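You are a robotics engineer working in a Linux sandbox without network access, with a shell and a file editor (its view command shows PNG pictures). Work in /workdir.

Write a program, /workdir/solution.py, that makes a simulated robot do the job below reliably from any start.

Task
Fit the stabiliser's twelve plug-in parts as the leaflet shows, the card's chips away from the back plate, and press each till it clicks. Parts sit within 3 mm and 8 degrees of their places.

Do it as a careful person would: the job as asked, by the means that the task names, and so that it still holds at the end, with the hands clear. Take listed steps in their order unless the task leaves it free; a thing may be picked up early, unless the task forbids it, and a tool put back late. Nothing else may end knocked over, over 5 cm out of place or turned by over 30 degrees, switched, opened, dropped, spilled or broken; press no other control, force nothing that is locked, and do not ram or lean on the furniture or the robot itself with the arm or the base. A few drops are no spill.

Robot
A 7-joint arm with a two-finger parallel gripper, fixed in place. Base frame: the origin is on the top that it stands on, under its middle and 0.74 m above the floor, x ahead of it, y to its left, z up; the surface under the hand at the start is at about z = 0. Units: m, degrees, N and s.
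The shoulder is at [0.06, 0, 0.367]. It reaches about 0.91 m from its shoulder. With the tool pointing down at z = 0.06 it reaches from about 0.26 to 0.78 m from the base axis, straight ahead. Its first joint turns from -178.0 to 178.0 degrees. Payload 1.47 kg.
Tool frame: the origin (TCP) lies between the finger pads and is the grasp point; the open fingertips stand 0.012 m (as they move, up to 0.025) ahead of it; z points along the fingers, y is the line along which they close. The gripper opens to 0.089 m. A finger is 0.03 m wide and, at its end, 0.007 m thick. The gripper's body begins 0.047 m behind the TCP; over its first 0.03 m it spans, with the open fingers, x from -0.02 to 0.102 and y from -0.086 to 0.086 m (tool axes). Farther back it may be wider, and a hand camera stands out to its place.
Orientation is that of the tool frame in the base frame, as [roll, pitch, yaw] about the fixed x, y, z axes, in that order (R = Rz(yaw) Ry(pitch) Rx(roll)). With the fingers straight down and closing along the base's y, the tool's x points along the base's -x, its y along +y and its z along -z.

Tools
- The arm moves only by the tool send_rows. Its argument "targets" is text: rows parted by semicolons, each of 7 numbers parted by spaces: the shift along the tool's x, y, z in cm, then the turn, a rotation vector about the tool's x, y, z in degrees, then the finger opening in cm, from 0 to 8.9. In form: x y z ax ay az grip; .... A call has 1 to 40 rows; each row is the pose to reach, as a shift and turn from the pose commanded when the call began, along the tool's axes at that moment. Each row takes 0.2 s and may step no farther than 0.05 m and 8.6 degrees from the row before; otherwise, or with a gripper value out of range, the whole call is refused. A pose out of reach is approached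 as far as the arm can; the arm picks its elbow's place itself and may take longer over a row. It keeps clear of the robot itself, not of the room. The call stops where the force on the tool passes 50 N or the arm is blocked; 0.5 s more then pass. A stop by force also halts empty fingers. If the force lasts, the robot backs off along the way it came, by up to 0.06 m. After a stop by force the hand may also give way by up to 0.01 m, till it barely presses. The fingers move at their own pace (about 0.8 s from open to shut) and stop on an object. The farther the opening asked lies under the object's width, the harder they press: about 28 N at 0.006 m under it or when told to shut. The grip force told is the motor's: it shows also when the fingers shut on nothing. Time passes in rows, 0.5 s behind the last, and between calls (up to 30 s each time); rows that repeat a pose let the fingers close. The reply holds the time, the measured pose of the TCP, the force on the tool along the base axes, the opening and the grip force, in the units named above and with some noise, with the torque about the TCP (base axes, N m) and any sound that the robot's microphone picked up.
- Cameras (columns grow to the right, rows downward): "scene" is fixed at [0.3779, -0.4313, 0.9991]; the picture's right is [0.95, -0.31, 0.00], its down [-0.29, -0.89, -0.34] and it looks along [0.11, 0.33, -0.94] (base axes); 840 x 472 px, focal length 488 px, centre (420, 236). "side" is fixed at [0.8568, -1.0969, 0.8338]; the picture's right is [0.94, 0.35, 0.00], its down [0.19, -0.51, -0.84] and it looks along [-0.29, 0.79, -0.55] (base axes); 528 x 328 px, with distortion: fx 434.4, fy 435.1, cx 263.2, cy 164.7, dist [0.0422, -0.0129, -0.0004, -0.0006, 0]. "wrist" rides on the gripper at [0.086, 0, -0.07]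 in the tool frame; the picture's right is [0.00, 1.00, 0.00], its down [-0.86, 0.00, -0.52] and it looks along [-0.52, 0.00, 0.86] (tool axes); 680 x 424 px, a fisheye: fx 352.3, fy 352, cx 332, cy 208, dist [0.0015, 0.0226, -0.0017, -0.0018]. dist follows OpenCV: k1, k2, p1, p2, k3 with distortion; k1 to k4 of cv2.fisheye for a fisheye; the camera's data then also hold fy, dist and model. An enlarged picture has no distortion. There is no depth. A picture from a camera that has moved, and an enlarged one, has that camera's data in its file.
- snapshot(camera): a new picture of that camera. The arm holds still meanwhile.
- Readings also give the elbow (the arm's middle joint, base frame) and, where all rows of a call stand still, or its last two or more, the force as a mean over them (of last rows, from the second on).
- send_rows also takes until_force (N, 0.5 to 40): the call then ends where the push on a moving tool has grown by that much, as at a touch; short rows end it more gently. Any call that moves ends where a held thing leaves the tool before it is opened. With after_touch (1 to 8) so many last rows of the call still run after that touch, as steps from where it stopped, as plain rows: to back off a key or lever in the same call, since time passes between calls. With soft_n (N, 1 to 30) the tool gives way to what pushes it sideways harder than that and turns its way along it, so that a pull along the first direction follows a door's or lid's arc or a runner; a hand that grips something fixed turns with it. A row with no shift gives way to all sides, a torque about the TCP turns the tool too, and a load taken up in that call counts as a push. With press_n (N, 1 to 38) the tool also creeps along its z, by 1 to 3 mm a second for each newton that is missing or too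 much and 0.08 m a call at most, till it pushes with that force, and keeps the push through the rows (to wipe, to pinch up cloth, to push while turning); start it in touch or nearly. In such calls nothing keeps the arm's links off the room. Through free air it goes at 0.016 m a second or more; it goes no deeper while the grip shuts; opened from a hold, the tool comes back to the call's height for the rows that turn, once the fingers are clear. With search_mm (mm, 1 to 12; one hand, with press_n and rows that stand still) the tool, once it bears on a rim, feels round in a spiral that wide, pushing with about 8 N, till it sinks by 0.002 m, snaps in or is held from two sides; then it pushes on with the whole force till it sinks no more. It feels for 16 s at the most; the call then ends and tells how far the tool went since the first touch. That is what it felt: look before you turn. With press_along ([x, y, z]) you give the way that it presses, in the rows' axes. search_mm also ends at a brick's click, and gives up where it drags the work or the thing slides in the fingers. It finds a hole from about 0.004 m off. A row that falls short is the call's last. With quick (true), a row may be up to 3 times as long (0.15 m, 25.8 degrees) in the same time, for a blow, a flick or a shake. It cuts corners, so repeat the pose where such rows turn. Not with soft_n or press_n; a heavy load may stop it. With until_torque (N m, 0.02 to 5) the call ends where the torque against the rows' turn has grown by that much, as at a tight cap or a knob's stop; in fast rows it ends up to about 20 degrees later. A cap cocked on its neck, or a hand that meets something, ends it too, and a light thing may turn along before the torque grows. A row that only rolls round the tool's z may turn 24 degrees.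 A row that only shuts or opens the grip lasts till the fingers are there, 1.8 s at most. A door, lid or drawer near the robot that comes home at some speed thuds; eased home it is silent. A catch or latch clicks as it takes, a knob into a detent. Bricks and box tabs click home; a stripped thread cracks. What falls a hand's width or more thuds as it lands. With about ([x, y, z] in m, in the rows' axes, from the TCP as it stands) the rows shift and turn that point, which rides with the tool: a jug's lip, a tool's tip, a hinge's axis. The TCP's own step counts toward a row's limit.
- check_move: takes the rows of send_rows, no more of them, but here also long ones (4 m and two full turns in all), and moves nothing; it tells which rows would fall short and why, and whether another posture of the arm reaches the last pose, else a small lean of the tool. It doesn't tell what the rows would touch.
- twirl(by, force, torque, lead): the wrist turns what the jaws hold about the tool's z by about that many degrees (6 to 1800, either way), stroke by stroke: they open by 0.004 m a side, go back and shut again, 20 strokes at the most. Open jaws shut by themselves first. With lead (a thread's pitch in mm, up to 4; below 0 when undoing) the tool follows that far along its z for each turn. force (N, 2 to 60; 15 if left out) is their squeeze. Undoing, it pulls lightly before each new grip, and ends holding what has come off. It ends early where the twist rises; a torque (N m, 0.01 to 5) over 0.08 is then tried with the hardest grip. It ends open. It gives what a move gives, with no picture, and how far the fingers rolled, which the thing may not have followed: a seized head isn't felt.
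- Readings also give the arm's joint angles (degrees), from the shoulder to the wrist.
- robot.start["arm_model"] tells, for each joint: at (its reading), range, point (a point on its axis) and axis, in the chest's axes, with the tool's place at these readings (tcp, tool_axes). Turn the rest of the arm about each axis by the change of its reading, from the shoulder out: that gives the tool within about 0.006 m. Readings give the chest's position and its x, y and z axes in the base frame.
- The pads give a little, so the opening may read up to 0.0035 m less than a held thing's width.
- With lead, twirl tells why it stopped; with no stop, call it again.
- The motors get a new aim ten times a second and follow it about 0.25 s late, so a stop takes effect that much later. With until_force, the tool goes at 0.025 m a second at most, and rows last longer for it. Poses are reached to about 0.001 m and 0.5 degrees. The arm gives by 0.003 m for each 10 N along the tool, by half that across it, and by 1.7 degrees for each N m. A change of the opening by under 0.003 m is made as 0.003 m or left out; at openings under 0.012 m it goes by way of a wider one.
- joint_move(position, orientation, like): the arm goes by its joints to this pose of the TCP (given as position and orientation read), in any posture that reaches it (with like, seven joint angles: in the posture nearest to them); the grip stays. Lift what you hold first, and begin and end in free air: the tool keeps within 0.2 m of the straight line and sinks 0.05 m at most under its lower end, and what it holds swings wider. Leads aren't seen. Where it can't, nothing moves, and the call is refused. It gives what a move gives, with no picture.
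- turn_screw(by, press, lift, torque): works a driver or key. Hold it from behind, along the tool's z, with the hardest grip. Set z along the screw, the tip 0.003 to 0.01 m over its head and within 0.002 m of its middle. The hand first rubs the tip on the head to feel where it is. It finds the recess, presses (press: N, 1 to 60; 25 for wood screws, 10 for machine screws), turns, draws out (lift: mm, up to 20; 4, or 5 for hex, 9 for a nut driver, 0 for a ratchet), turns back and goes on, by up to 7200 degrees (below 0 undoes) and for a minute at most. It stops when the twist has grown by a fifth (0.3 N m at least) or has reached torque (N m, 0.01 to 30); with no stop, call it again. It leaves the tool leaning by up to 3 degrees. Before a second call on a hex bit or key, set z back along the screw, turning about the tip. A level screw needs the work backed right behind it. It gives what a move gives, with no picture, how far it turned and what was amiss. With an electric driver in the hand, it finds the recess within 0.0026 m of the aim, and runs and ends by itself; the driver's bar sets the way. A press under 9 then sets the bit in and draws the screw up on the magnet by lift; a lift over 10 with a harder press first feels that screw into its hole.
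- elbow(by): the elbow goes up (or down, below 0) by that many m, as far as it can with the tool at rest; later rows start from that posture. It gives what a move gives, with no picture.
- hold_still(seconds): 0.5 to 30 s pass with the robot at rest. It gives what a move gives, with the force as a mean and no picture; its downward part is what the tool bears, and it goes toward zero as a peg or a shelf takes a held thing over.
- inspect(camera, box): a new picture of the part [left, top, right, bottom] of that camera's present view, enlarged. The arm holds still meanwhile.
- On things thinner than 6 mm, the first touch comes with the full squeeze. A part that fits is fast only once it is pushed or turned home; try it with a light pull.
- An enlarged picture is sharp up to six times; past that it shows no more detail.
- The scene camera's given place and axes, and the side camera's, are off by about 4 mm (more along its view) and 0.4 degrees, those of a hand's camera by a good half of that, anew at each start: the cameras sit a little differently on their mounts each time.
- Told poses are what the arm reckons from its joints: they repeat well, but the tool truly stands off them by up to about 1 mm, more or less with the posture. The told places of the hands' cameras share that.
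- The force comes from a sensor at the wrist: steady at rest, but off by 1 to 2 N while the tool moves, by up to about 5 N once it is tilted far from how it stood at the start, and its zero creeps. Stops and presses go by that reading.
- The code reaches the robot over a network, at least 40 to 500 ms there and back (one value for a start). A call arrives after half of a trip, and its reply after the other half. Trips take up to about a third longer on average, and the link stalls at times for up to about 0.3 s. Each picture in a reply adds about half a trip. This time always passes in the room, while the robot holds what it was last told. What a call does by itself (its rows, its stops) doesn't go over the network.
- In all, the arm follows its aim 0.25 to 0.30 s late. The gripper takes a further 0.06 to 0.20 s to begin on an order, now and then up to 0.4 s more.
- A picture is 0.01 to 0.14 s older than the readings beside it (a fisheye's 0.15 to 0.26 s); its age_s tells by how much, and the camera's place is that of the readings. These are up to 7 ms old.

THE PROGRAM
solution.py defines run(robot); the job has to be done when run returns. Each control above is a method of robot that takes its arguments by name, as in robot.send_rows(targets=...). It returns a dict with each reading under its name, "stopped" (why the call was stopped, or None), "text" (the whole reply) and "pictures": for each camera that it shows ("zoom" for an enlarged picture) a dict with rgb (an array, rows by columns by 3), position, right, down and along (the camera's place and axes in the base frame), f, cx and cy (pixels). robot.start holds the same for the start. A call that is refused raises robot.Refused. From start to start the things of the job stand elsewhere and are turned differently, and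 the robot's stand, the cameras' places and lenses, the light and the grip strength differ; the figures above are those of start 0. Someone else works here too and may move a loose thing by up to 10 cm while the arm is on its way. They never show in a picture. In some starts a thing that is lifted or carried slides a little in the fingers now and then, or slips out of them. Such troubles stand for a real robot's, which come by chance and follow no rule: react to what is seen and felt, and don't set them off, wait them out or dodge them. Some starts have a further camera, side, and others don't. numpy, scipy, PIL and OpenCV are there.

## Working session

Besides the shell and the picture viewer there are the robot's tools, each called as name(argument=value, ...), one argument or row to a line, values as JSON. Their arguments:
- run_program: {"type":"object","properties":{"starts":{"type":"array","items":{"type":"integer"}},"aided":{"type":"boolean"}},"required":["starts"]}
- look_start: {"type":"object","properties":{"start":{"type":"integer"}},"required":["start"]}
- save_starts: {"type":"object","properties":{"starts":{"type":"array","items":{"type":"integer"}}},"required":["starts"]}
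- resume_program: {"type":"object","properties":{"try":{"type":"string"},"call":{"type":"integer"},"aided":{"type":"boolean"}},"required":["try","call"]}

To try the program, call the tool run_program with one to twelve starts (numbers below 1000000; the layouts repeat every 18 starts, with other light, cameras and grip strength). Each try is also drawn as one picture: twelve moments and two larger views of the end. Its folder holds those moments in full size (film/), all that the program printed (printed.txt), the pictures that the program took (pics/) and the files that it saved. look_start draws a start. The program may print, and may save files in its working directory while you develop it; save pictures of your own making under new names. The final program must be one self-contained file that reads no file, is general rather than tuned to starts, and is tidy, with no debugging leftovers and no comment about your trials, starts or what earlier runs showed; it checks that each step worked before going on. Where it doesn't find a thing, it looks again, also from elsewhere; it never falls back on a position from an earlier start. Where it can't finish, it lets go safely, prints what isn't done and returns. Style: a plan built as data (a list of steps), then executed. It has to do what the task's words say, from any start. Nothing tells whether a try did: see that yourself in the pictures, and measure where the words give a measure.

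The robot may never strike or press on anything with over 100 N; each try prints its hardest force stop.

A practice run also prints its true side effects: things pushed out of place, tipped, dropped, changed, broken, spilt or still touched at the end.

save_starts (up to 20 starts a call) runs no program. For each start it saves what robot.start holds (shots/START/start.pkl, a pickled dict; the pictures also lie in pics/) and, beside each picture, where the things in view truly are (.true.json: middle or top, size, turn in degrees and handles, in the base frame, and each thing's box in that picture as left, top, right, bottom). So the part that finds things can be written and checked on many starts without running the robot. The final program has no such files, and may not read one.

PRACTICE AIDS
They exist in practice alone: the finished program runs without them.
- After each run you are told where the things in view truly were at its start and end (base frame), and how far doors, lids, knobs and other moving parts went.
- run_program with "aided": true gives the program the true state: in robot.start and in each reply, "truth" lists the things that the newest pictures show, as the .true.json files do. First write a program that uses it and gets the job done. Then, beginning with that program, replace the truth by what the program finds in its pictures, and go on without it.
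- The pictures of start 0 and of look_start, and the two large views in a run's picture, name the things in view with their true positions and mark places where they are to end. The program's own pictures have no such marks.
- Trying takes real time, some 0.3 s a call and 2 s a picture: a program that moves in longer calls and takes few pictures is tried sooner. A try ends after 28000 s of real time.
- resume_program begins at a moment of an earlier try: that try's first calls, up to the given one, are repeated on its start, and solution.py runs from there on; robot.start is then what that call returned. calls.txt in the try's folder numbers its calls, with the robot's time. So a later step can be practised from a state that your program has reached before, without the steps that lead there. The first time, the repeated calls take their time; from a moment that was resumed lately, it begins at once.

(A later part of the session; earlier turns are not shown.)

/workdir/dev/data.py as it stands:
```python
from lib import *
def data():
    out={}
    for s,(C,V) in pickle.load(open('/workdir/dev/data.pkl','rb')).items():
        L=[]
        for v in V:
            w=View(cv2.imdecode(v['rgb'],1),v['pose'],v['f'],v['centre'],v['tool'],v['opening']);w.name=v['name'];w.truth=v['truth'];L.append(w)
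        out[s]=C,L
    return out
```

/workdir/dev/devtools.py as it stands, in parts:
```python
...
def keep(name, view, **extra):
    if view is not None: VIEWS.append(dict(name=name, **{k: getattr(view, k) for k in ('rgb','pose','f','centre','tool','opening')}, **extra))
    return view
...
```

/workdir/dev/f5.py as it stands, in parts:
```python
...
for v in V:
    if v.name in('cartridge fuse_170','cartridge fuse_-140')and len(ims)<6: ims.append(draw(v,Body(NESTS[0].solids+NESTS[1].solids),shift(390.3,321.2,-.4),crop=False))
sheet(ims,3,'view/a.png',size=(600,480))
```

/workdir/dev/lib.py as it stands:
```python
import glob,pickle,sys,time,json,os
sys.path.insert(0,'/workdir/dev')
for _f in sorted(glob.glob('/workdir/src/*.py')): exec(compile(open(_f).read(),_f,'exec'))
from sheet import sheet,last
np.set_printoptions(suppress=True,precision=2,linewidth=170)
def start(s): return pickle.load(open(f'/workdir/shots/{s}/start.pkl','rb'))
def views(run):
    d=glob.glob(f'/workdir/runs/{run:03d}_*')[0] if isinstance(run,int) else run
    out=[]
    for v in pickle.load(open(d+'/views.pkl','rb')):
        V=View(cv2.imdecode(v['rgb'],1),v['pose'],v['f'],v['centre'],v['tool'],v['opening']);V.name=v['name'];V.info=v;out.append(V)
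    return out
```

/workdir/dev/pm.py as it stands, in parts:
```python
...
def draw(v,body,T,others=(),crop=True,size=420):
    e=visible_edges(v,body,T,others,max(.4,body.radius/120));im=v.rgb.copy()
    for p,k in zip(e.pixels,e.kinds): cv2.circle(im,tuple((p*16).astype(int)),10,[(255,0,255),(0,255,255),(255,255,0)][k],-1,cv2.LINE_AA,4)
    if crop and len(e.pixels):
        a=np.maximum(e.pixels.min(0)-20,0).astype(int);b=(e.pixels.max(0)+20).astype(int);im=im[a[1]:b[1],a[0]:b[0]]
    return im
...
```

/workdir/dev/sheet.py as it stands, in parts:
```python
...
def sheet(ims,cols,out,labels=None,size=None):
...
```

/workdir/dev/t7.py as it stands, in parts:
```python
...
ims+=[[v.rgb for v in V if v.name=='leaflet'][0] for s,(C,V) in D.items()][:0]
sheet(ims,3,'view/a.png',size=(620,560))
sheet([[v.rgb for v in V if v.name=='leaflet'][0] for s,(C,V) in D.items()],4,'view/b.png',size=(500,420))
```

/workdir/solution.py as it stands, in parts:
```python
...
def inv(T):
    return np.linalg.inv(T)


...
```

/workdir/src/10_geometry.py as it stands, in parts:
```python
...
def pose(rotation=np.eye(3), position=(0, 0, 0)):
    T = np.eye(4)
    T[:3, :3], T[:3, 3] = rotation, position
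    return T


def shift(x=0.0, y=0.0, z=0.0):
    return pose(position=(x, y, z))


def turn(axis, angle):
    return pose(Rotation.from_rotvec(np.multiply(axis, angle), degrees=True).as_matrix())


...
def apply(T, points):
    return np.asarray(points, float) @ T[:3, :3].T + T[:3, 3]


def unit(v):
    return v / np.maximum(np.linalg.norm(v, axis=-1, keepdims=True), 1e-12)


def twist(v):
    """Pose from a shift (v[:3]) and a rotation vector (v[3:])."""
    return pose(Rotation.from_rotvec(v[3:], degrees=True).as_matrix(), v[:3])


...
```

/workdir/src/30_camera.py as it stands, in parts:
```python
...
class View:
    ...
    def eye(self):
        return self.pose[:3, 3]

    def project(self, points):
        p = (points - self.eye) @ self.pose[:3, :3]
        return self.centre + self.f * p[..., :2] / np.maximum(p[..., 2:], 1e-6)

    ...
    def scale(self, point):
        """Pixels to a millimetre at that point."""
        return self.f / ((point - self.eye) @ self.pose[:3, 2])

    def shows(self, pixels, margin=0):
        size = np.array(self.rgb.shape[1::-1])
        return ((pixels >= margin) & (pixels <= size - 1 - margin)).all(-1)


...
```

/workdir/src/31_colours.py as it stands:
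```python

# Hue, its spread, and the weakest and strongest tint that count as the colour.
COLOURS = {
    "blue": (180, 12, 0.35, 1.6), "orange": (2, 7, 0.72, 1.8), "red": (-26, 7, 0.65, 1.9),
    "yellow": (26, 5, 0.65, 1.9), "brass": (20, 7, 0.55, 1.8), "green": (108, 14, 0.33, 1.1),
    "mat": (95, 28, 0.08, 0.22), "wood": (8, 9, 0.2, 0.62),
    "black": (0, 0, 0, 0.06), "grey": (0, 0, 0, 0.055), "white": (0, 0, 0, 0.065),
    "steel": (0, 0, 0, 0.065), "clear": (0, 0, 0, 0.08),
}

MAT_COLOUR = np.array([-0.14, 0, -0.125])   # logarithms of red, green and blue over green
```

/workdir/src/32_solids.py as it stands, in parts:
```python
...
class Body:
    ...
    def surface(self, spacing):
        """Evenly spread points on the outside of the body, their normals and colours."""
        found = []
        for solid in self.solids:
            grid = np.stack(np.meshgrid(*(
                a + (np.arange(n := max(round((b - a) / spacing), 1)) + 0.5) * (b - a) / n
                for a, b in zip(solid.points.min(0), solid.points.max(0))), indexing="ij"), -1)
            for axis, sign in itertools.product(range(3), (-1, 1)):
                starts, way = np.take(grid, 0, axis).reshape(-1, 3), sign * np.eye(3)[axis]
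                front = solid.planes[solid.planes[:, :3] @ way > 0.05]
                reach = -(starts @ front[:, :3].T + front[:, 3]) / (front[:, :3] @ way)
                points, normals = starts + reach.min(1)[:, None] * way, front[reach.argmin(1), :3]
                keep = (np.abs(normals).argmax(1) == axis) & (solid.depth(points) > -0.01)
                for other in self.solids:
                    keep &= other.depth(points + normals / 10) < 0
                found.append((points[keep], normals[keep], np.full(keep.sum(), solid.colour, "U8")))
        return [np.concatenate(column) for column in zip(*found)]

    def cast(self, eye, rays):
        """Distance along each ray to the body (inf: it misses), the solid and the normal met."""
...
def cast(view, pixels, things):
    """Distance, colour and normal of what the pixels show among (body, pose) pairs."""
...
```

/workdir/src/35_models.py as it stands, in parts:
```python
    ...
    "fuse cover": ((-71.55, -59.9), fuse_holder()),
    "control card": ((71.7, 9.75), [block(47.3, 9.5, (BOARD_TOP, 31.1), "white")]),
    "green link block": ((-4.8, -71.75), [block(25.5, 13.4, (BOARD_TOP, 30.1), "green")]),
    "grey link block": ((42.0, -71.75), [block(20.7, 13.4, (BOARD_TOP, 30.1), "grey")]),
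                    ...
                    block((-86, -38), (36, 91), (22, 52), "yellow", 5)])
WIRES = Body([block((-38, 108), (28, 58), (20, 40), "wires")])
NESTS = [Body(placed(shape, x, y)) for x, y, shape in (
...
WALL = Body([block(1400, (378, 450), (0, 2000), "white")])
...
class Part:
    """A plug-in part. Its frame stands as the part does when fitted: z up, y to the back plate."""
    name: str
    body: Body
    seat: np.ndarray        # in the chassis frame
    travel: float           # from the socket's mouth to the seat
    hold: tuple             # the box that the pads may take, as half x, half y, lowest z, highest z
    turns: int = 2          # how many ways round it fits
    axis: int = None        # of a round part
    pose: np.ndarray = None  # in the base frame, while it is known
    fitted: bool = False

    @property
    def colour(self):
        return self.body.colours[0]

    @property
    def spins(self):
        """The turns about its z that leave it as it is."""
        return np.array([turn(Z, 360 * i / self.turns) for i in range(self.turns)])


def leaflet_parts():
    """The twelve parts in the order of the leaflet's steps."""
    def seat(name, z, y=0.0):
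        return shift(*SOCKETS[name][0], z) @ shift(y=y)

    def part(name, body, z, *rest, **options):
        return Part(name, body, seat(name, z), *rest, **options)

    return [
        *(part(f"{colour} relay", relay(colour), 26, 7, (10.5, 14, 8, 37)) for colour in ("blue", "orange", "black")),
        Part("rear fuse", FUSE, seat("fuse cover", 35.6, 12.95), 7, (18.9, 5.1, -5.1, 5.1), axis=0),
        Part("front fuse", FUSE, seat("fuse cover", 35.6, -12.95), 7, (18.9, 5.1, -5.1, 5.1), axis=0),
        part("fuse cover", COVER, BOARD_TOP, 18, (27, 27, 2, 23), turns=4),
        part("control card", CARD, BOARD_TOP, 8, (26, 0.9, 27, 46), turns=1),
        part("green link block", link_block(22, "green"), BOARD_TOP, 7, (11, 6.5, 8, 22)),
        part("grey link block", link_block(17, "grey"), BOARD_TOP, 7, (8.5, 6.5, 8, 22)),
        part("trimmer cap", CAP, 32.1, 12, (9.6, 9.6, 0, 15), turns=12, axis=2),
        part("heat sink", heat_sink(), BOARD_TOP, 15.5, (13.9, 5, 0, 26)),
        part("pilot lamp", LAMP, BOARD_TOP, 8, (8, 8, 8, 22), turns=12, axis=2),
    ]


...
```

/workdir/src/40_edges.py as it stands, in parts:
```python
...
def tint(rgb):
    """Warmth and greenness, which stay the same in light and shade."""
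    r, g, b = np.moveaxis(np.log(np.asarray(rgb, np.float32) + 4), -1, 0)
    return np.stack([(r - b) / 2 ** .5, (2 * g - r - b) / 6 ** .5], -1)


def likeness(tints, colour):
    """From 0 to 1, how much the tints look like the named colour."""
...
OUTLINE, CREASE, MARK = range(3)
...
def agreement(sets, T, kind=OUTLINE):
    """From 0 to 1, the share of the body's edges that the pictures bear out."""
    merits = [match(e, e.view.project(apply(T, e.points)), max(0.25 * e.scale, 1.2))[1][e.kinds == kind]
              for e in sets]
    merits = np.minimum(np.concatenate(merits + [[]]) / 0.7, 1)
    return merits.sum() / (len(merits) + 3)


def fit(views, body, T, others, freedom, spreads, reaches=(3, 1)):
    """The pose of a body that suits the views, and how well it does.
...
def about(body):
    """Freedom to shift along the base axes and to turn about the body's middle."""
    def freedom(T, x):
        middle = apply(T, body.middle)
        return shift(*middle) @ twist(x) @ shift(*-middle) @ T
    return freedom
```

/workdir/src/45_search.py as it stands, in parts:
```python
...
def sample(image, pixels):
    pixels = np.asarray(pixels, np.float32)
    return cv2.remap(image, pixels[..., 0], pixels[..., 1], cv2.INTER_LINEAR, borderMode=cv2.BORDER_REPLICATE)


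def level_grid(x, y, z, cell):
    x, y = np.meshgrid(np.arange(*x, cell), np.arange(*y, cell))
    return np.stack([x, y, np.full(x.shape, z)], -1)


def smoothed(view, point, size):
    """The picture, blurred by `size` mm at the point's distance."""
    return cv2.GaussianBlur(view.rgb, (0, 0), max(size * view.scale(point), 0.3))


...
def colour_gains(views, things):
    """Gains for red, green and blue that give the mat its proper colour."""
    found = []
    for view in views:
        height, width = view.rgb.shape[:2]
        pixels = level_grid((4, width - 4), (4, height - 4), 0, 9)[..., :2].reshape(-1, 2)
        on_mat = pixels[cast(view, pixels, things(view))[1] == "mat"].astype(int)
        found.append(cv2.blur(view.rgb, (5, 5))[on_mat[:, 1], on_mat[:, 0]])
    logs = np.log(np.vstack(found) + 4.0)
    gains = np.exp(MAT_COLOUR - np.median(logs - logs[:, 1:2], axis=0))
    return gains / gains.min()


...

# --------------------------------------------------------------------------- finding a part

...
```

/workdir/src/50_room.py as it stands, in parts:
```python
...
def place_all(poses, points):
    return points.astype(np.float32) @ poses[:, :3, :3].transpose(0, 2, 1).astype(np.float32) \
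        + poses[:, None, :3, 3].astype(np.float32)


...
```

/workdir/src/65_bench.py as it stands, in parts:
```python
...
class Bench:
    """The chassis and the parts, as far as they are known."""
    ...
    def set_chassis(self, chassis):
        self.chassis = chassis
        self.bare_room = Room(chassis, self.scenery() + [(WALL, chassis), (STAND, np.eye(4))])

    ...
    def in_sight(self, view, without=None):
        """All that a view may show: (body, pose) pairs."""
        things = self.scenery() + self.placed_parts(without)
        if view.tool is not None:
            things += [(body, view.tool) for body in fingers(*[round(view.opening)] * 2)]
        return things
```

```bash
cd /workdir && sed -n 60,100p dev/pm.py && python3 - <<'E'
s=open('src/32_solids.py').read()
s=s.replace('''        """Evenly spread points on the outside of the body, their normals and colours."""''','''        """Evenly spread points on the outside of the body, their normals, colours and areas."""''')
old=s[s.index('            grid = np.stack(np.meshgrid(*('):s.index('            for axis, sign in itertools.product(range(3), (-1, 1)):')]
new='''            low, size = solid.points.min(0), np.ptp(solid.points, axis=0)
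            counts = np.maximum(np.rint(size / spacing), 1).astype(int)
            cell = size / counts
            grid = low + (np.moveaxis(np.indices(counts), 0, -1) + 0.5) * cell
'''
s=s.replace(old,new)
s=s.replace('''                found.append((points[keep], normals[keep], np.full(keep.sum(), solid.colour, "U8")))''','''                areas = cell.prod() / cell[axis] / np.abs(normals[keep, axis])
                found.append((points[keep], normals[keep], np.full(keep.sum(), solid.colour, "U8"), areas))''')
open('src/32_solids.py','w').write(s)

open('src/31_colours.py','w').write('''

# Hue, its spread, and the weakest and strongest tint that count as the colour.
COLOURS = {
    "blue": (183, 12, 0.35, 1.6), "orange": (2, 7, 0.68, 1.8), "red": (-27, 7, 0.55, 1.9),
    "yellow": (25, 5, 0.65, 1.9), "brass": (20, 7, 0.5, 1.8), "green": (105, 14, 0.33, 1.1),
    "mat": (95, 28, 0.08, 0.22), "wood": (8, 9, 0.2, 0.62),
    "black": (0, 0, 0, 0.055), "grey": (0, 0, 0, 0.06), "white": (0, 0, 0, 0.06),
    "steel": (0, 0, 0, 0.065), "clear": (0, 0, 0, 0.065),
}
BRIGHTNESS = {"black": (0, 85), "grey": (80, 999), "white": (80, 999), "clear": (80, 999)}
NEUTRALS = ["black", "grey", "white", "steel", "clear", "gripper"]
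LOOK_ALIKES = {"orange": ["wood", "brass"], "brass": ["wood", "yellow", "orange"], "yellow": ["brass"],
               **{colour: NEUTRALS for colour in NEUTRALS}}
MAT_COLOUR = np.array([87, 100, 88])
''')
s=open('src/45_search.py').read()
s=s[:s.index('# --------------------------------------------------------------------------- finding a part')].rstrip()+'\n'
s=s.replace('''    """Gains for red, green and blue that give the mat its proper colour."""''','''    """Gains for red, green and blue that give the mat its proper colour and brightness."""''')
s=s.replace('''    gains = np.exp(MAT_COLOUR - np.median(logs - logs[:, 1:2], axis=0))
    return gains / gains.min()
''','''    mat = np.exp(np.median(logs - logs[:, 1:2], axis=0) + np.percentile(logs[:, 1], 65))
    return (MAT_COLOUR + 4) / mat


def balanced(rgb, gains):
    """The picture under the gains; overexposed places stay white."""
    return np.minimum(rgb * gains, 255 * gains.min()).astype(np.float32)
''')
open('src/45_search.py','w').write(s)
s=open('src/35_models.py').read()
s=s.replace('''                      "white")])
WALL''','''                      "mixed")])
WALL''').replace('(20, 40), "wires")','(20, 40), "mixed")')
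s=s.replace('''    @property
    def spins(self):
        """The turns about its z that leave it as it is."""
        return np.array([turn(Z, 360 * i / self.turns) for i in range(self.turns)])
''','''    @functools.cached_property
    def spins(self):
        """The turns that leave it as it is."""
        rolls = range(0, 360, 15) if self.axis is not None else [0]
        return np.array([turn(Z, 360 * i / self.turns) @ turn(np.eye(3)[self.axis or 0], roll)
                         for i in range(self.turns) for roll in rolls])

    def angle(self, A, B):
        """How far two poses are turned apart, leaving out turns that do not show."""
        traces = np.einsum("ij,kji->k", (inv(A) @ B)[:3, :3], self.spins[:, :3, :3])
        return np.degrees(np.arccos(np.clip((traces.max() - 1) / 2, -1, 1)))
''').replace('turns=12, axis=2','turns=1, axis=2')
open('src/35_models.py','w').write(s)
E
cat > src/55_finding.py <<'E'

# --------------------------------------------------------------------------- finding a part

RESTS = np.array([np.eye(4), turn(X, 180), turn(X, 90), turn(X, -90), turn(Y, 90), turn(Y, -90)])


class Backdrop:
    """A grid of pixels, and what is known to show there."""

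    def __init__(self, view, pixels, places, things, cell):
        distance, known, _ = cast(view, pixels.reshape(-1, 2), things)
        self.known = known.reshape(pixels.shape[:2])
        in_front = distance.reshape(self.known.shape) < np.linalg.norm(places - view.eye, axis=-1) - 20
        self.open = view.shows(pixels) & ~in_front
        self.rgb = sample(smoothed(view, np.reshape(places, (-1, 3)).mean(0), 0.6 * cell), pixels)

    def evidence(self, colour):
        """From -1 to 1, how much each pixel speaks for an unknown thing of that colour."""
        darkest, brightest = BRIGHTNESS.get(colour, (0, 999))
        light = self.rgb.mean(-1)
        lit = np.clip(np.minimum(light - darkest, brightest - light) / 25 + 0.6, 0, 1)
        speaks = 2 * likeness(tint(self.rgb), colour) * lit - 1
        alike = np.isin(self.known, [colour, "mixed", *LOOK_ALIKES.get(colour, [])])
        alike = cv2.dilate(alike.astype(np.uint8), np.ones((3, 3))) > 0
        return np.where(alike, np.minimum(speaks, -0.1), speaks) * self.open


def likely_places(part, backdrops, grid, count):
    """Where a plan of the bench best shows a patch of the part's colour and size."""
    speaks = sum(b.evidence(part.colour) for b in backdrops) / np.maximum(sum(b.open for b in backdrops), 1)
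    cell = np.linalg.norm(grid[0, 1] - grid[0, 0])
    size = np.sqrt(np.prod(np.sort(part.body.high - part.body.low)[1:])) / cell
    score = cv2.GaussianBlur(np.maximum(speaks, -0.3), (0, 0), size / 3.5)
    places = []
    while len(places) < count and score.max() > 0.1:
        places.append(grid[np.unravel_index(score.argmax(), score.shape)])
        score[np.linalg.norm(grid - places[-1], axis=-1) < max(part.body.radius, 20)] = 0
    return places


class Silhouettes:
    """Scores poses of a body by how much of its colours they cover in some views of a place."""

    def __init__(self, body, views, near, things):
        self.body, self.maps = body, []
        cell = max(body.radius / 25, 0.7)
        self.points, self.normals, colours, self.areas = body.surface(3 * cell)
        names, self.layers = np.unique(colours, return_inverse=True)
        for view in views:
            step = cell * view.scale(near)
            corner = view.project(near) - 60 * step
            pixels = corner + step * level_grid((0, 121), (0, 121), 0, 1)[..., :2]
            backdrop = Backdrop(view, pixels, near, things(view), cell)
            layers = [cv2.GaussianBlur(backdrop.evidence(name), (0, 0), 1.2) for name in names]
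            self.maps.append((view, corner, step, np.array(layers)))

    def covered(self, poses):
        """For each pose: the area that speaks for it less the area against it, and its whole area."""
        world, gain, whole = place_all(poses, self.points), 0, 0
        for view, corner, step, layers in self.maps:
            sight = unit(view.eye - place_all(poses, self.body.middle[None])) @ poses[:, :3, :3]
            shown = np.maximum(sight[:, 0] @ self.normals.T, 0) * self.areas
            cell = np.clip(np.rint((view.project(world) - corner) / step), 0, 120).astype(int)
            gain += (layers[self.layers, cell[..., 1], cell[..., 0]] * shown).sum(1)
            whole += shown.sum(1)
        return gain, whole

    def climb(self, poses, axes, steps):
        """Each pose moved, about and along the given ones of the six axes, to cover the most."""
        moves = np.vstack([np.zeros(6), np.eye(6)[axes], -np.eye(6)[axes]])
        for step in steps:
            sizes = np.repeat([step, step * 60 / self.body.radius], 3)
            middles = np.array([shift(*m) for m in place_all(poses, self.body.middle[None])[:, 0]])
            trials = middles[:, None] @ np.array([twist(m * sizes) for m in moves]) @ (inv(middles) @ poses)[:, None]
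            gains = self.covered(trials.reshape(-1, 4, 4))[0].reshape(len(poses), -1)
            poses = trials[np.arange(len(poses)), gains.argmax(1)]
        return poses


def distinct(part, poses, angle, count=999):
    """The first of the poses that are turned at least that far from one another."""
    kept = []
    for T in poses:
        if len(kept) < count and all(part.angle(T, other) > angle for other in kept):
            kept.append(T)
    return np.array(kept)


@functools.lru_cache(None)
def attitudes(part, tumbled):
    """The ways a part may lie: flat on a side or, if tumbled, anyhow."""
    if tumbled:
        return distinct(part, map(pose, Rotation.random(500, random_state=0).as_matrix()), 24)
    return distinct(part, [turn(Z, yaw) @ rest for rest in RESTS for yaw in range(0, 360, 30)], 10)


@dataclass
class Sighting:
    pose: np.ndarray
    cover: float = 0.0      # the share of its silhouette that has its colour
    outline: float = 0.0    # the share of its outline that shows
    merit: float = 0.0      # what counts in choosing among poses


def sketch(part, views, near, things, ground, tumbled=False, count=6):
    """Rough poses of a part near a place, the likeliest first."""
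    body = part.body
    silhouettes = Silhouettes(body, views, near, things)
    poses = attitudes(part, tumbled).copy()
    poses[:, :2, 3] = near[:2] - place_all(poses, body.middle[None])[:, 0, :2]
    poses[:, 2, 3] = ground - place_all(poses, body.points)[..., 2].min(1)
    poses = silhouettes.climb(poses, [0, 1, 5], (4, 4, 3, 2, 2, 1))
    if np.ptp([view.eye for view in views], axis=0).max() > 30:
        poses = distinct(part, poses[np.argsort(-silhouettes.covered(poses)[0])], 15, 20)
        poses = silhouettes.climb(poses, list(range(6)), (3, 3, 2, 2, 1.5, 1.5, 1, 1, 1, .6, .6, .6))
    poses = distinct(part, poses[np.argsort(-silhouettes.covered(poses)[0])], 30, count)
    return [Sighting(T, gain / whole, merit=gain) for T, gain, whole in zip(poses, *silhouettes.covered(poses))]


def refine(part, views, sighting, things, spreads=(4, 4, 4, 10, 10, 10), reaches=(3, 2, 1)):
    """A sighting fitted to the edges in the views."""
    T, outline, sets = fit(views, part.body, sighting.pose, things, about(part.body), spreads, reaches)
    inner = agreement(sets, T, CREASE) / 3 + agreement(sets, T, MARK)
    return replace(sighting, pose=T, outline=outline, merit=outline + inner / 2)
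E
cat > dev/t8.py <<'E'
from data import *
from pm import draw
D=data();ims=[];lab=[]
for s in map(int,sys.argv[1:]):
    C,V=D[s];b=Bench(leaflet_parts());b.set_chassis(C)
    for cam in(0,1):
        vs=[v for v in V if (v.tool is None)==cam and v.name in('board','scene')];g=colour_gains(vs,b.in_sight)
        for v in V:
            if (v.tool is None)==cam: v.rgb=balanced(v.rgb,g)
    cl=[v for v in V if v.truth]
    for k in range(0,len(cl),2):
        vs=cl[k:k+2];t=vs[0].truth;p=[p for p in b.parts if p.name==t['name'].replace('cartridge','rear')][0]
        c=np.array(t['centre'])*1000;t0=time.time()
        th=lambda v:b.in_sight(v,p)
        S=sketch(p,vs,c+np.random.uniform(-3,3,3),th,11);t1=time.time()
        R=sorted([refine(p,vs,x,th) for x in S if x.merit>.6*S[0].merit],key=lambda r:-r.merit)
        r=R[0];oth=[x for x in R if p.angle(x.pose,r.pose)>30]
        print(s,f'{p.name:17s}','err',(apply(r.pose,p.body.middle)-c).round(1),'tilt',round(np.degrees(np.arccos(r.pose[2,2])),1),t['tilt'],'cov %.2f out %.2f merit %.2f next %.2f'%(r.cover,r.outline,r.merit,oth[0].merit if oth else 0),'t %.1f %.1f'%(t1-t0,time.time()-t1))
        v=replace(vs[0],rgb=np.clip(vs[0].rgb,0,255).astype('u1'));ims.append(draw(v,p.body,r.pose));lab.append(f'{s} {p.name}')
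sheet(ims,8,'view/a.png',lab,size=(250,250))
E
python3 dev/t8.py 1 3 9
```

```text
        for gi,g in enumerate(groups):
            for v in g[0]:
                e=read_edges(v,B,shift(*VS[id(v)])@g[1],lambda v:g[2],reach,spacing)
                if e is None: continue
                L=np.vstack([B.edges,np.reshape(B.marks,(-1,2,3))]);d=L[:,1]-L[:,0]
                t=np.clip(((e.points[:,None]-L[:,0])*d).sum(-1)/(d*d).sum(-1),0,1);dist=np.linalg.norm(L[:,0]+t[...,None]*d-e.points[:,None],axis=-1);j=dist.argmin(1);t=t[np.arange(len(j)),j][:,None]
                allp=lambda b:np.vstack([b.points,np.reshape(b.marks,(-1,3))]);A=allp(B)
                i0=np.linalg.norm(L[j,0][:,None]-A,axis=-1).argmin(1);i1=np.linalg.norm(L[j,1][:,None]-A,axis=-1).argmin(1)
                D=[(allp(b)[i0]*(1-t)+allp(b)[i1]*t-e.points)/.05 for b in Bs]
                D=np.stack(D,-1);D[np.abs(D)>3]=0;sets.append((gi,e,D))
        n=len(keys);N=n+6*len(groups)+3*len(sets);x=np.zeros(N);fr=about(B)
        sd=np.r_[np.full(n,2.),np.tile(pose_sd,len(groups)),np.full(3*len(sets),view_sd)];x0=np.r_[np.zeros(N-3*len(sets)),np.concatenate([VS[id(e.view)] for _,e,_ in sets])]
        def proj(y,i):
            gi,e,D=sets[i];return e.view.project(apply(fr(groups[gi][1],y[n:n+6]),e.points+D@y[:n])+y[n+6:]+VS[id(e.view)])
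        idx=[np.r_[:n,n+6*gi:n+6*gi+6,n+6*len(groups)+3*i:n+6*len(groups)+3*i+3] for i,(gi,_,_) in enumerate(sets)]
        J=[np.stack([((proj(d,i)-proj(d*0,i))*sets[i][1].normals).sum(1)*10 for d in np.eye(n+9)/10],1) for i in range(len(sets))]
        for share in (.7,.5,.35,.25,.2,.2):
            H=np.diag(1/sd**2);g=-(x+x0)/sd**2
            for i,(gi,e,D) in enumerate(sets):
                sig=max(reach*share*e.scale,1.2);miss,m=match(e,proj(x[idx[i]],i),sig);w=m*np.where(e.kinds==CREASE,.3,1)/(sig**2+miss**2)
                H[np.ix_(idx[i],idx[i])]+=J[i].T*w@J[i];g[idx[i]]+=J[i].T@(w*miss)
            x+=np.linalg.solve(H,g)
        for k,dx in zip(keys,x): P[k]+=dx
        for gi,g in enumerate(groups): g[1]=fr(g[1],x[n+6*gi:n+6*gi+6])
        for i,(gi,e,D) in enumerate(sets): VS[id(e.view)]=VS[id(e.view)]+x[idx[i][-3:]]
    print({k:round(float(v),2) for k,v in P.items()})
    return P,VS
1 rear fuse         err [-4.5 -1.1 -4.9] tilt 34.3 0 cov 0.53 out 0.41 merit 0.51 next 0.00 t 0.1 0.0
1 rear fuse         err [-1.8  1.  -0.6] tilt 10.7 0 cov 0.49 out 0.52 merit 0.59 next 0.00 t 0.1 0.0
1 fuse cover        err [ 1.  -0.7 -0.9] tilt 178.8 0 cov 0.91 out 0.90 merit 1.02 next 1.02 t 0.2 0.2
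1 grey link block   err [-0.4 -1.2  1.2] tilt 121.8 90 cov 0.61 out 0.46 merit 0.53 next 0.51 t 0.4 0.4
1 pilot lamp        err [ 0.2 -1.3  0.2] tilt 89.9 90 cov 0.56 out 0.95 merit 1.11 next 0.77 t 0.1 0.1
1 trimmer cap       err [ 0.1 -0.8  0.4] tilt 0.3 0 cov 0.78 out 0.90 merit 1.06 next 0.75 t 0.2 0.3
1 heat sink         err [ 0.2 -1.4  0.2] tilt 89.7 90 cov 0.84 out 0.86 merit 1.46 next 1.33 t 0.3 0.3Traceback (most recent call last):
  File "/workdir/dev/t8.py", line 17, in <module>
    r=R[0];oth=[x for x in R if p.angle(x.pose,r.pose)>30]
      ~^^^
IndexError: list index out of range
```

```bash
cd /workdir && cat > dev/t9.py <<'E'
from data import *
from pm import draw
D=data();ims=[];lab=[]
for a in sys.argv[1:]:
    s,name=a.split(':');s=int(s)
    C,V=D[s];b=Bench(leaflet_parts());b.set_chassis(C)
    g=colour_gains([v for v in V if v.name=='board'],b.in_sight)
    vs=[replace(v,rgb=balanced(v.rgb,g)) for v in V if name in v.name][:2];t=[v.truth for v in V if name in v.name][0]
    p=[p for p in b.parts if p.name==t['name'].replace('cartridge','rear')][0];c=np.array(t['centre'])*1000
    S=Silhouettes(p.body,vs,c,b.in_sight)
    for v,corner,step,L in S.maps:
        px=corner+step*level_grid((0,121),(0,121),0,.33)[...,:2]
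        ims.append(np.clip(sample(v.rgb,px),0,255).astype('u1'));lab.append(a)
        k=list(np.unique(p.body.colours)).index(p.colour);E=np.zeros((121,121,3));E[:]=L[k][...,None]
        if len(L)>1: E[...,0]=np.maximum(L[k],L[list(np.unique(p.body.colours)).index('brass')])
        ims.append(((E+1)*127).astype('u1'));lab.append('')
sheet(ims,8,'view/a.png',lab,size=(250,250))
E
python3 dev/t9.py 1:cartr 1:grey 1:card 1:lamp 1:black 1:green 3:black 9:black 3:cover 8:cover 4:heat 4:orange 6:cartr 7:card
```

```text
(no output)
```

View /workdir/view/a.png

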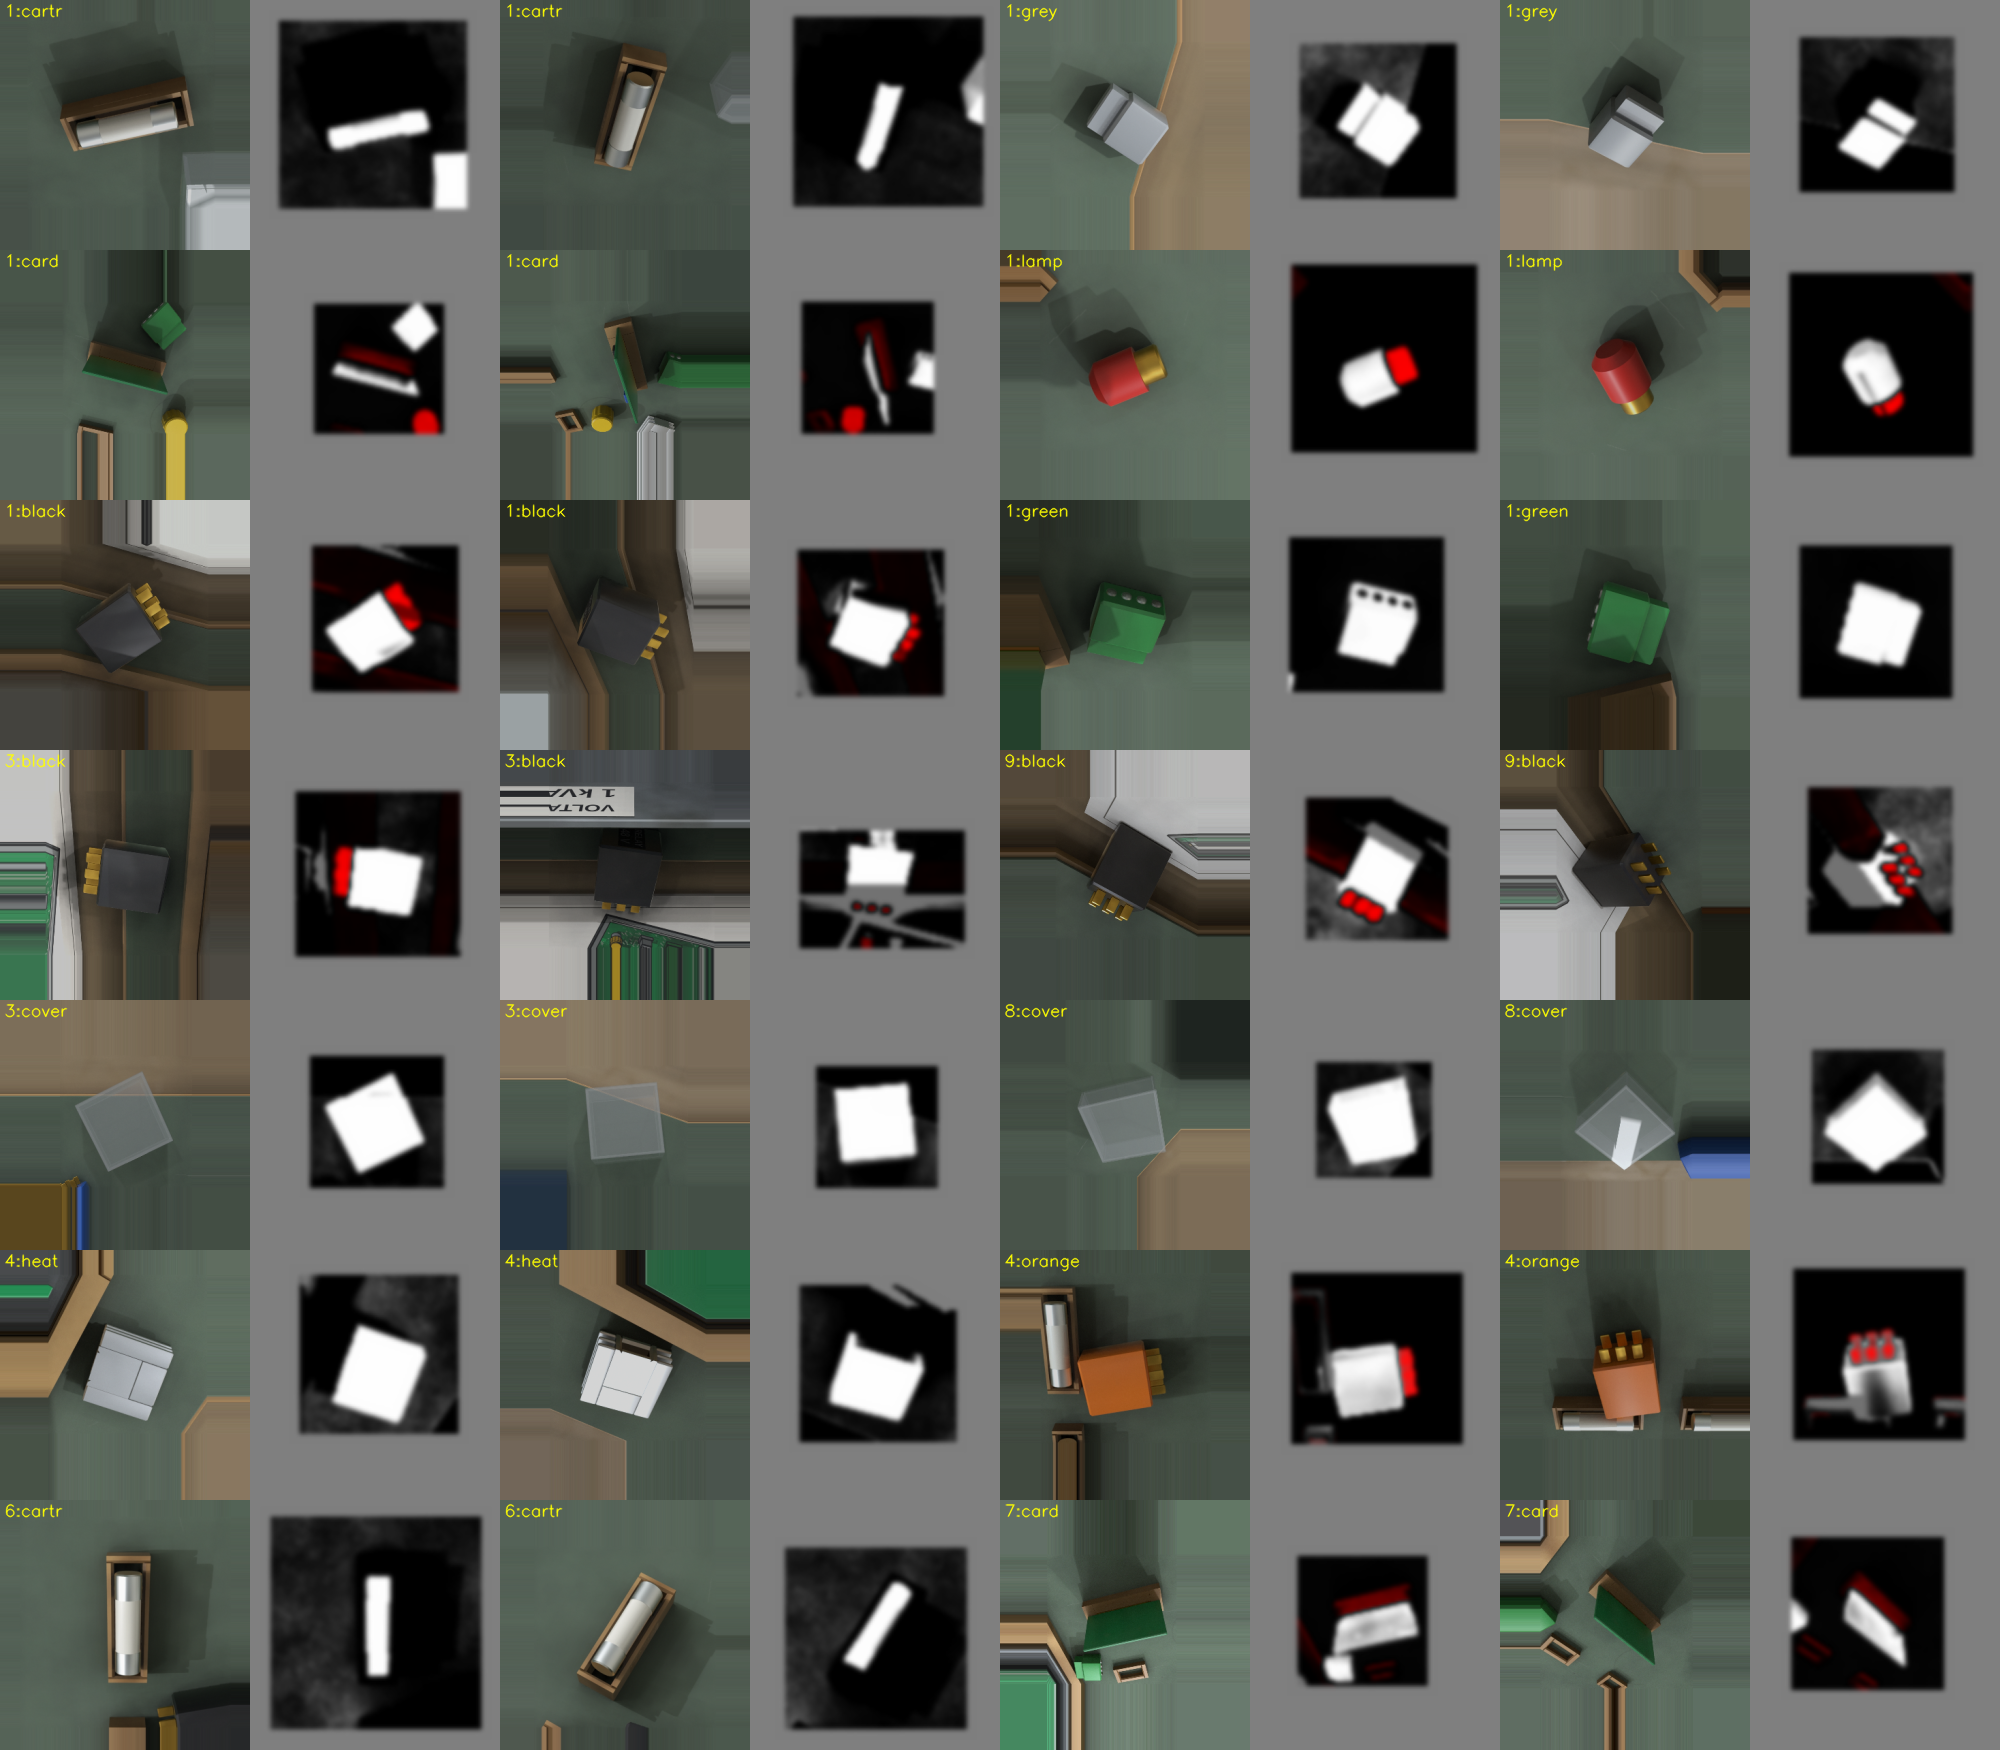

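```bash
cd /workdir && python3 - <<'E'
s=open('src/55_finding.py').read()
s=s.replace('''    def __init__(self, view, pixels, places, things, cell):
        distance, known, _ = cast(view, pixels.reshape(-1, 2), things)
        self.known = known.reshape(pixels.shape[:2])
        in_front = distance.reshape(self.known.shape) < np.linalg.norm(places - view.eye, axis=-1) - 20
        self.open = view.shows(pixels) & ~in_front
        self.rgb''','''    def __init__(self, view, pixels, places, things, cell):
        found = cast(view, pixels.reshape(-1, 2), things)
        self.distance, self.known = (a.reshape(pixels.shape[:2]) for a in found[:2])
        self.open = view.shows(pixels) & (self.distance > np.linalg.norm(places - view.eye, axis=-1) - 30)
        self.rgb''')
s=s.replace('''        speaks = 2 * likeness(tint(self.rgb), colour) * lit - 1
''','''        speaks = np.minimum(2 * likeness(tint(self.rgb), colour) - 1, lit)
''')
s=s.replace('''            layers = [cv2.GaussianBlur(backdrop.evidence(name), (0, 0), 1.2) for name in names]
            self.maps.append((view, corner, step, np.array(layers)))''','''            layers = np.array([backdrop.evidence(name) for name in names])
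            layers = np.maximum(layers, np.minimum(layers.max(0), -0.2))    # one colour may hide another
            layers = np.array([cv2.GaussianBlur(layer, (0, 0), 1.2) for layer in layers])
            self.maps.append((view, corner, step, layers, np.where(backdrop.open, backdrop.distance, 0)))''')
s=s.replace('for view, corner, step, layers in self.maps:','for view, corner, step, layers, free in self.maps:')
s=s.replace('''            gain += (layers''','''            shown *= np.linalg.norm(world - view.eye, axis=-1) < free[cell[..., 1], cell[..., 0]] + 2
            gain += (layers''')
s=s.replace('return gain, whole\n','return gain, whole + 1\n')
open('src/55_finding.py','w').write(s)
s=open('dev/t8.py').read()
s=s.replace('if x.merit>.6*S[0].merit','if x.merit>=.6*S[0].merit or x is S[0]')
open('dev/t8.py','w').write(s)
E
python3 dev/t8.py 1 3 9
```

```text
1 rear fuse         err [-0.  -1.2 -0.4] tilt 21.5 0 cov 0.52 out 0.71 merit 0.87 next 0.00 t 0.1 0.0
1 rear fuse         err [-2.8  1.3 -4.4] tilt 17.7 0 cov 0.63 out 0.35 merit 0.43 next 0.00 t 0.1 0.0
1 fuse cover        err [ 1.1 -0.7 -0.8] tilt 178.8 0 cov 0.93 out 0.90 merit 1.03 next 1.02 t 0.2 0.2
1 grey link block   err [ 0.1 -1.   0.1] tilt 93.2 90 cov 0.72 out 0.82 merit 0.92 next 0.71 t 0.5 0.5
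1 pilot lamp        err [ 0.2 -1.3  0.2] tilt 89.9 90 cov 0.58 out 0.95 merit 1.11 next 0.84 t 0.2 0.1
1 trimmer cap       err [ 0.1 -0.9  0.4] tilt 0.5 0 cov 0.79 out 0.92 merit 1.07 next 0.99 t 0.2 0.2
1 heat sink         err [ 0.3 -1.5  0.1] tilt 90.3 90 cov 0.88 out 0.86 merit 1.46 next 1.36 t 0.5 0.4
1 control card      err [-1.  -2.   1.3] tilt 3.3 1 cov -0.02 out 0.50 merit 0.63 next 0.00 t 0.5 0.1
1 green link block  err [ 0.4 -1.  -0.2] tilt 86.8 90 cov 0.73 out 0.89 merit 1.00 next 0.73 t 0.4 0.3
1 black relay       err [ 0.5 -0.6 -0.5] tilt 89.8 90 cov 0.53 out 0.80 merit 0.93 next 0.61 t 0.6 0.5
1 blue relay        err [ 0.4 -1.  -0.4] tilt 90.1 90 cov 0.67 out 0.86 merit 0.99 next 0.64 t 0.6 0.5
1 orange relay      err [-0.2 -1.5 -1.1] tilt 89.9 90 cov 0.71 out 0.89 merit 1.02 next 0.72 t 0.5 0.4
3 rear fuse         err [-0.1 -1.6 -1.7] tilt 29.6 0 cov 0.42 out 0.53 merit 0.63 next 0.00 t 0.1 0.0
3 rear fuse         err [5.1 0.9 8.9] tilt 83.1 0 cov 0.39 out 0.43 merit 0.53 next 0.43 t 0.1 0.1
3 blue relay        err [-0.1 -0.7 -1. ] tilt 90.0 90 cov 0.72 out 0.97 merit 1.11 next 0.85 t 0.5 0.5
3 fuse cover        err [-0.4 -0.3 -2.7] tilt 1.0 0 cov 0.91 out 0.98 merit 1.13 next 1.13 t 0.3 0.2
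3 heat sink         err [-0.2 -1.1 -0.3] tilt 87.7 90 cov 0.88 out 0.85 merit 1.46 next 1.36 t 0.4 0.4
3 pilot lamp        err [-0.2 -1.2 -0.7] tilt 89.7 90 cov 0.56 out 0.95 merit 1.10 next 0.60 t 0.2 0.1
3 grey link block   err [-0.7 -0.7 -0.7] tilt 88.9 90 cov 0.82 out 0.96 merit 1.07 next 0.73 t 0.4 0.3
3 control card      err [-0.1 -0.7 -1.2] tilt 16.1 1 cov 0.00 out 0.38 merit 0.48 next 0.00 t 0.5 0.0
3 trimmer cap       err [-0.3 -1.4  0. ] tilt 0.5 0 cov 0.78 out 0.89 merit 1.05 next 0.93 t 0.2 0.3
3 green link block  err [-0.5 -0.4 -0.6] tilt 90.1 90 cov 0.80 out 0.93 merit 1.06 next 0.72 t 0.4 0.3
3 black relay       err [-3.9 -4.  -6.5] tilt 1.7 90 cov 0.61 out 0.79 merit 0.88 next 0.64 t 0.5 0.5
3 orange relay      err [-0.3 -0.1 -0.5] tilt 89.9 90 cov 0.64 out 0.87 merit 1.01 next 0.79 t 0.5 0.4
9 rear fuse         err [ 0.9 -0.7 -3. ] tilt 5.9 0 cov 0.88 out 0.76 merit 0.87 next 0.00 t 0.1 0.0
9 rear fuse         err [5.7 0.3 7.9] tilt 75.7 0 cov 0.49 out 0.37 merit 0.45 next 0.44 t 0.1 0.1
9 blue relay        err [ 1.1 -0.5 -0.7] tilt 90.2 90 cov 0.64 out 0.94 merit 1.08 next 0.65 t 0.5 0.5
9 fuse cover        err [ 0.7 -0.8 -1.4] tilt 178.8 0 cov 0.87 out 0.81 merit 0.96 next 0.95 t 0.4 0.3
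9 pilot lamp        err [ 1.2 -0.9 -0. ] tilt 89.4 90 cov 0.41 out 0.88 merit 1.04 next 0.64 t 0.2 0.1
9 trimmer cap       err [ 0.8 -1.2 -0.1] tilt 0.5 0 cov 0.81 out 0.91 merit 1.07 next 1.01 t 0.2 0.3
9 heat sink         err [ 0.9 -1.4 -0.7] tilt 89.5 90 cov 0.88 out 0.90 merit 1.52 next 1.39 t 0.6 0.5
9 control card      err [ -6.3  15.7 -12.1] tilt 89.7 1 cov -0.08 out 0.26 merit 0.35 next 0.00 t 0.5 0.0
9 grey link block   err [ 1.3 -1.1 -0.7] tilt 90.6 90 cov 0.80 out 0.96 merit 1.06 next 0.87 t 0.3 0.3
9 green link block  err [ 0.5 -0.4 -0.7] tilt 97.5 90 cov 0.72 out 0.80 merit 0.92 next 0.73 t 0.5 0.4Traceback (most recent call last):
  File "/workdir/dev/t8.py", line 16, in <module>
    R=sorted([refine(p,vs,x,th) for x in S if x.merit>=.6*S[0].merit or x is S[0]],key=lambda r:-r.merit)
              ~~~~~~^^^^^^^^^^^
  File "/workdir/src/55_finding.py", line 124, in refine
    T, outline, sets = fit(views, part.body, sighting.pose, things, about(part.body), spreads, reaches)
                       ~~~^^^^^^^^^^^^^^^^^^^^^^^^^^^^^^^^^^^^^^^^^^^^^^^^^^^^^^^^^^^^^^^^^^^^^^^^^^^^^
  File "/workdir/src/40_edges.py", line 160, in fit
    sets = [e for e in (read_edges(v, body, T, others, reach, spacing) for v in views) if e]
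                       ^^^^^^^^^^^^^^^^^^^^^^^^^^^^^^^^^^^^^^^^^^^^^^^^^^^^^^^^^^^^^^^
  File "/workdir/src/40_edges.py", line 160, in <genexpr>
    sets = [e for e in (read_edges(v, body, T, others, reach, spacing) for v in views) if e]
                        ~~~~~~~~~~^^^^^^^^^^^^^^^^^^^^^^^^^^^^^^^^^^^^
  File "/workdir/src/40_edges.py", line 141, in read_edges
    return search_edges(edges, reach * edges.scale + 1)
  File "/workdir/src/40_edges.py", line 94, in search_edges
    inside = np.roll(likeness(tints[rows], colour), 3, 1)
                     ~~~~~~~~^^^^^^^^^^^^^^^^^^^^^
  File "/workdir/src/40_edges.py", line 13, in likeness
    hue, spread, weakest, strongest = COLOURS[colour]
                                      ~~~~~~~^^^^^^^^
KeyError: np.str_('mixed')
```

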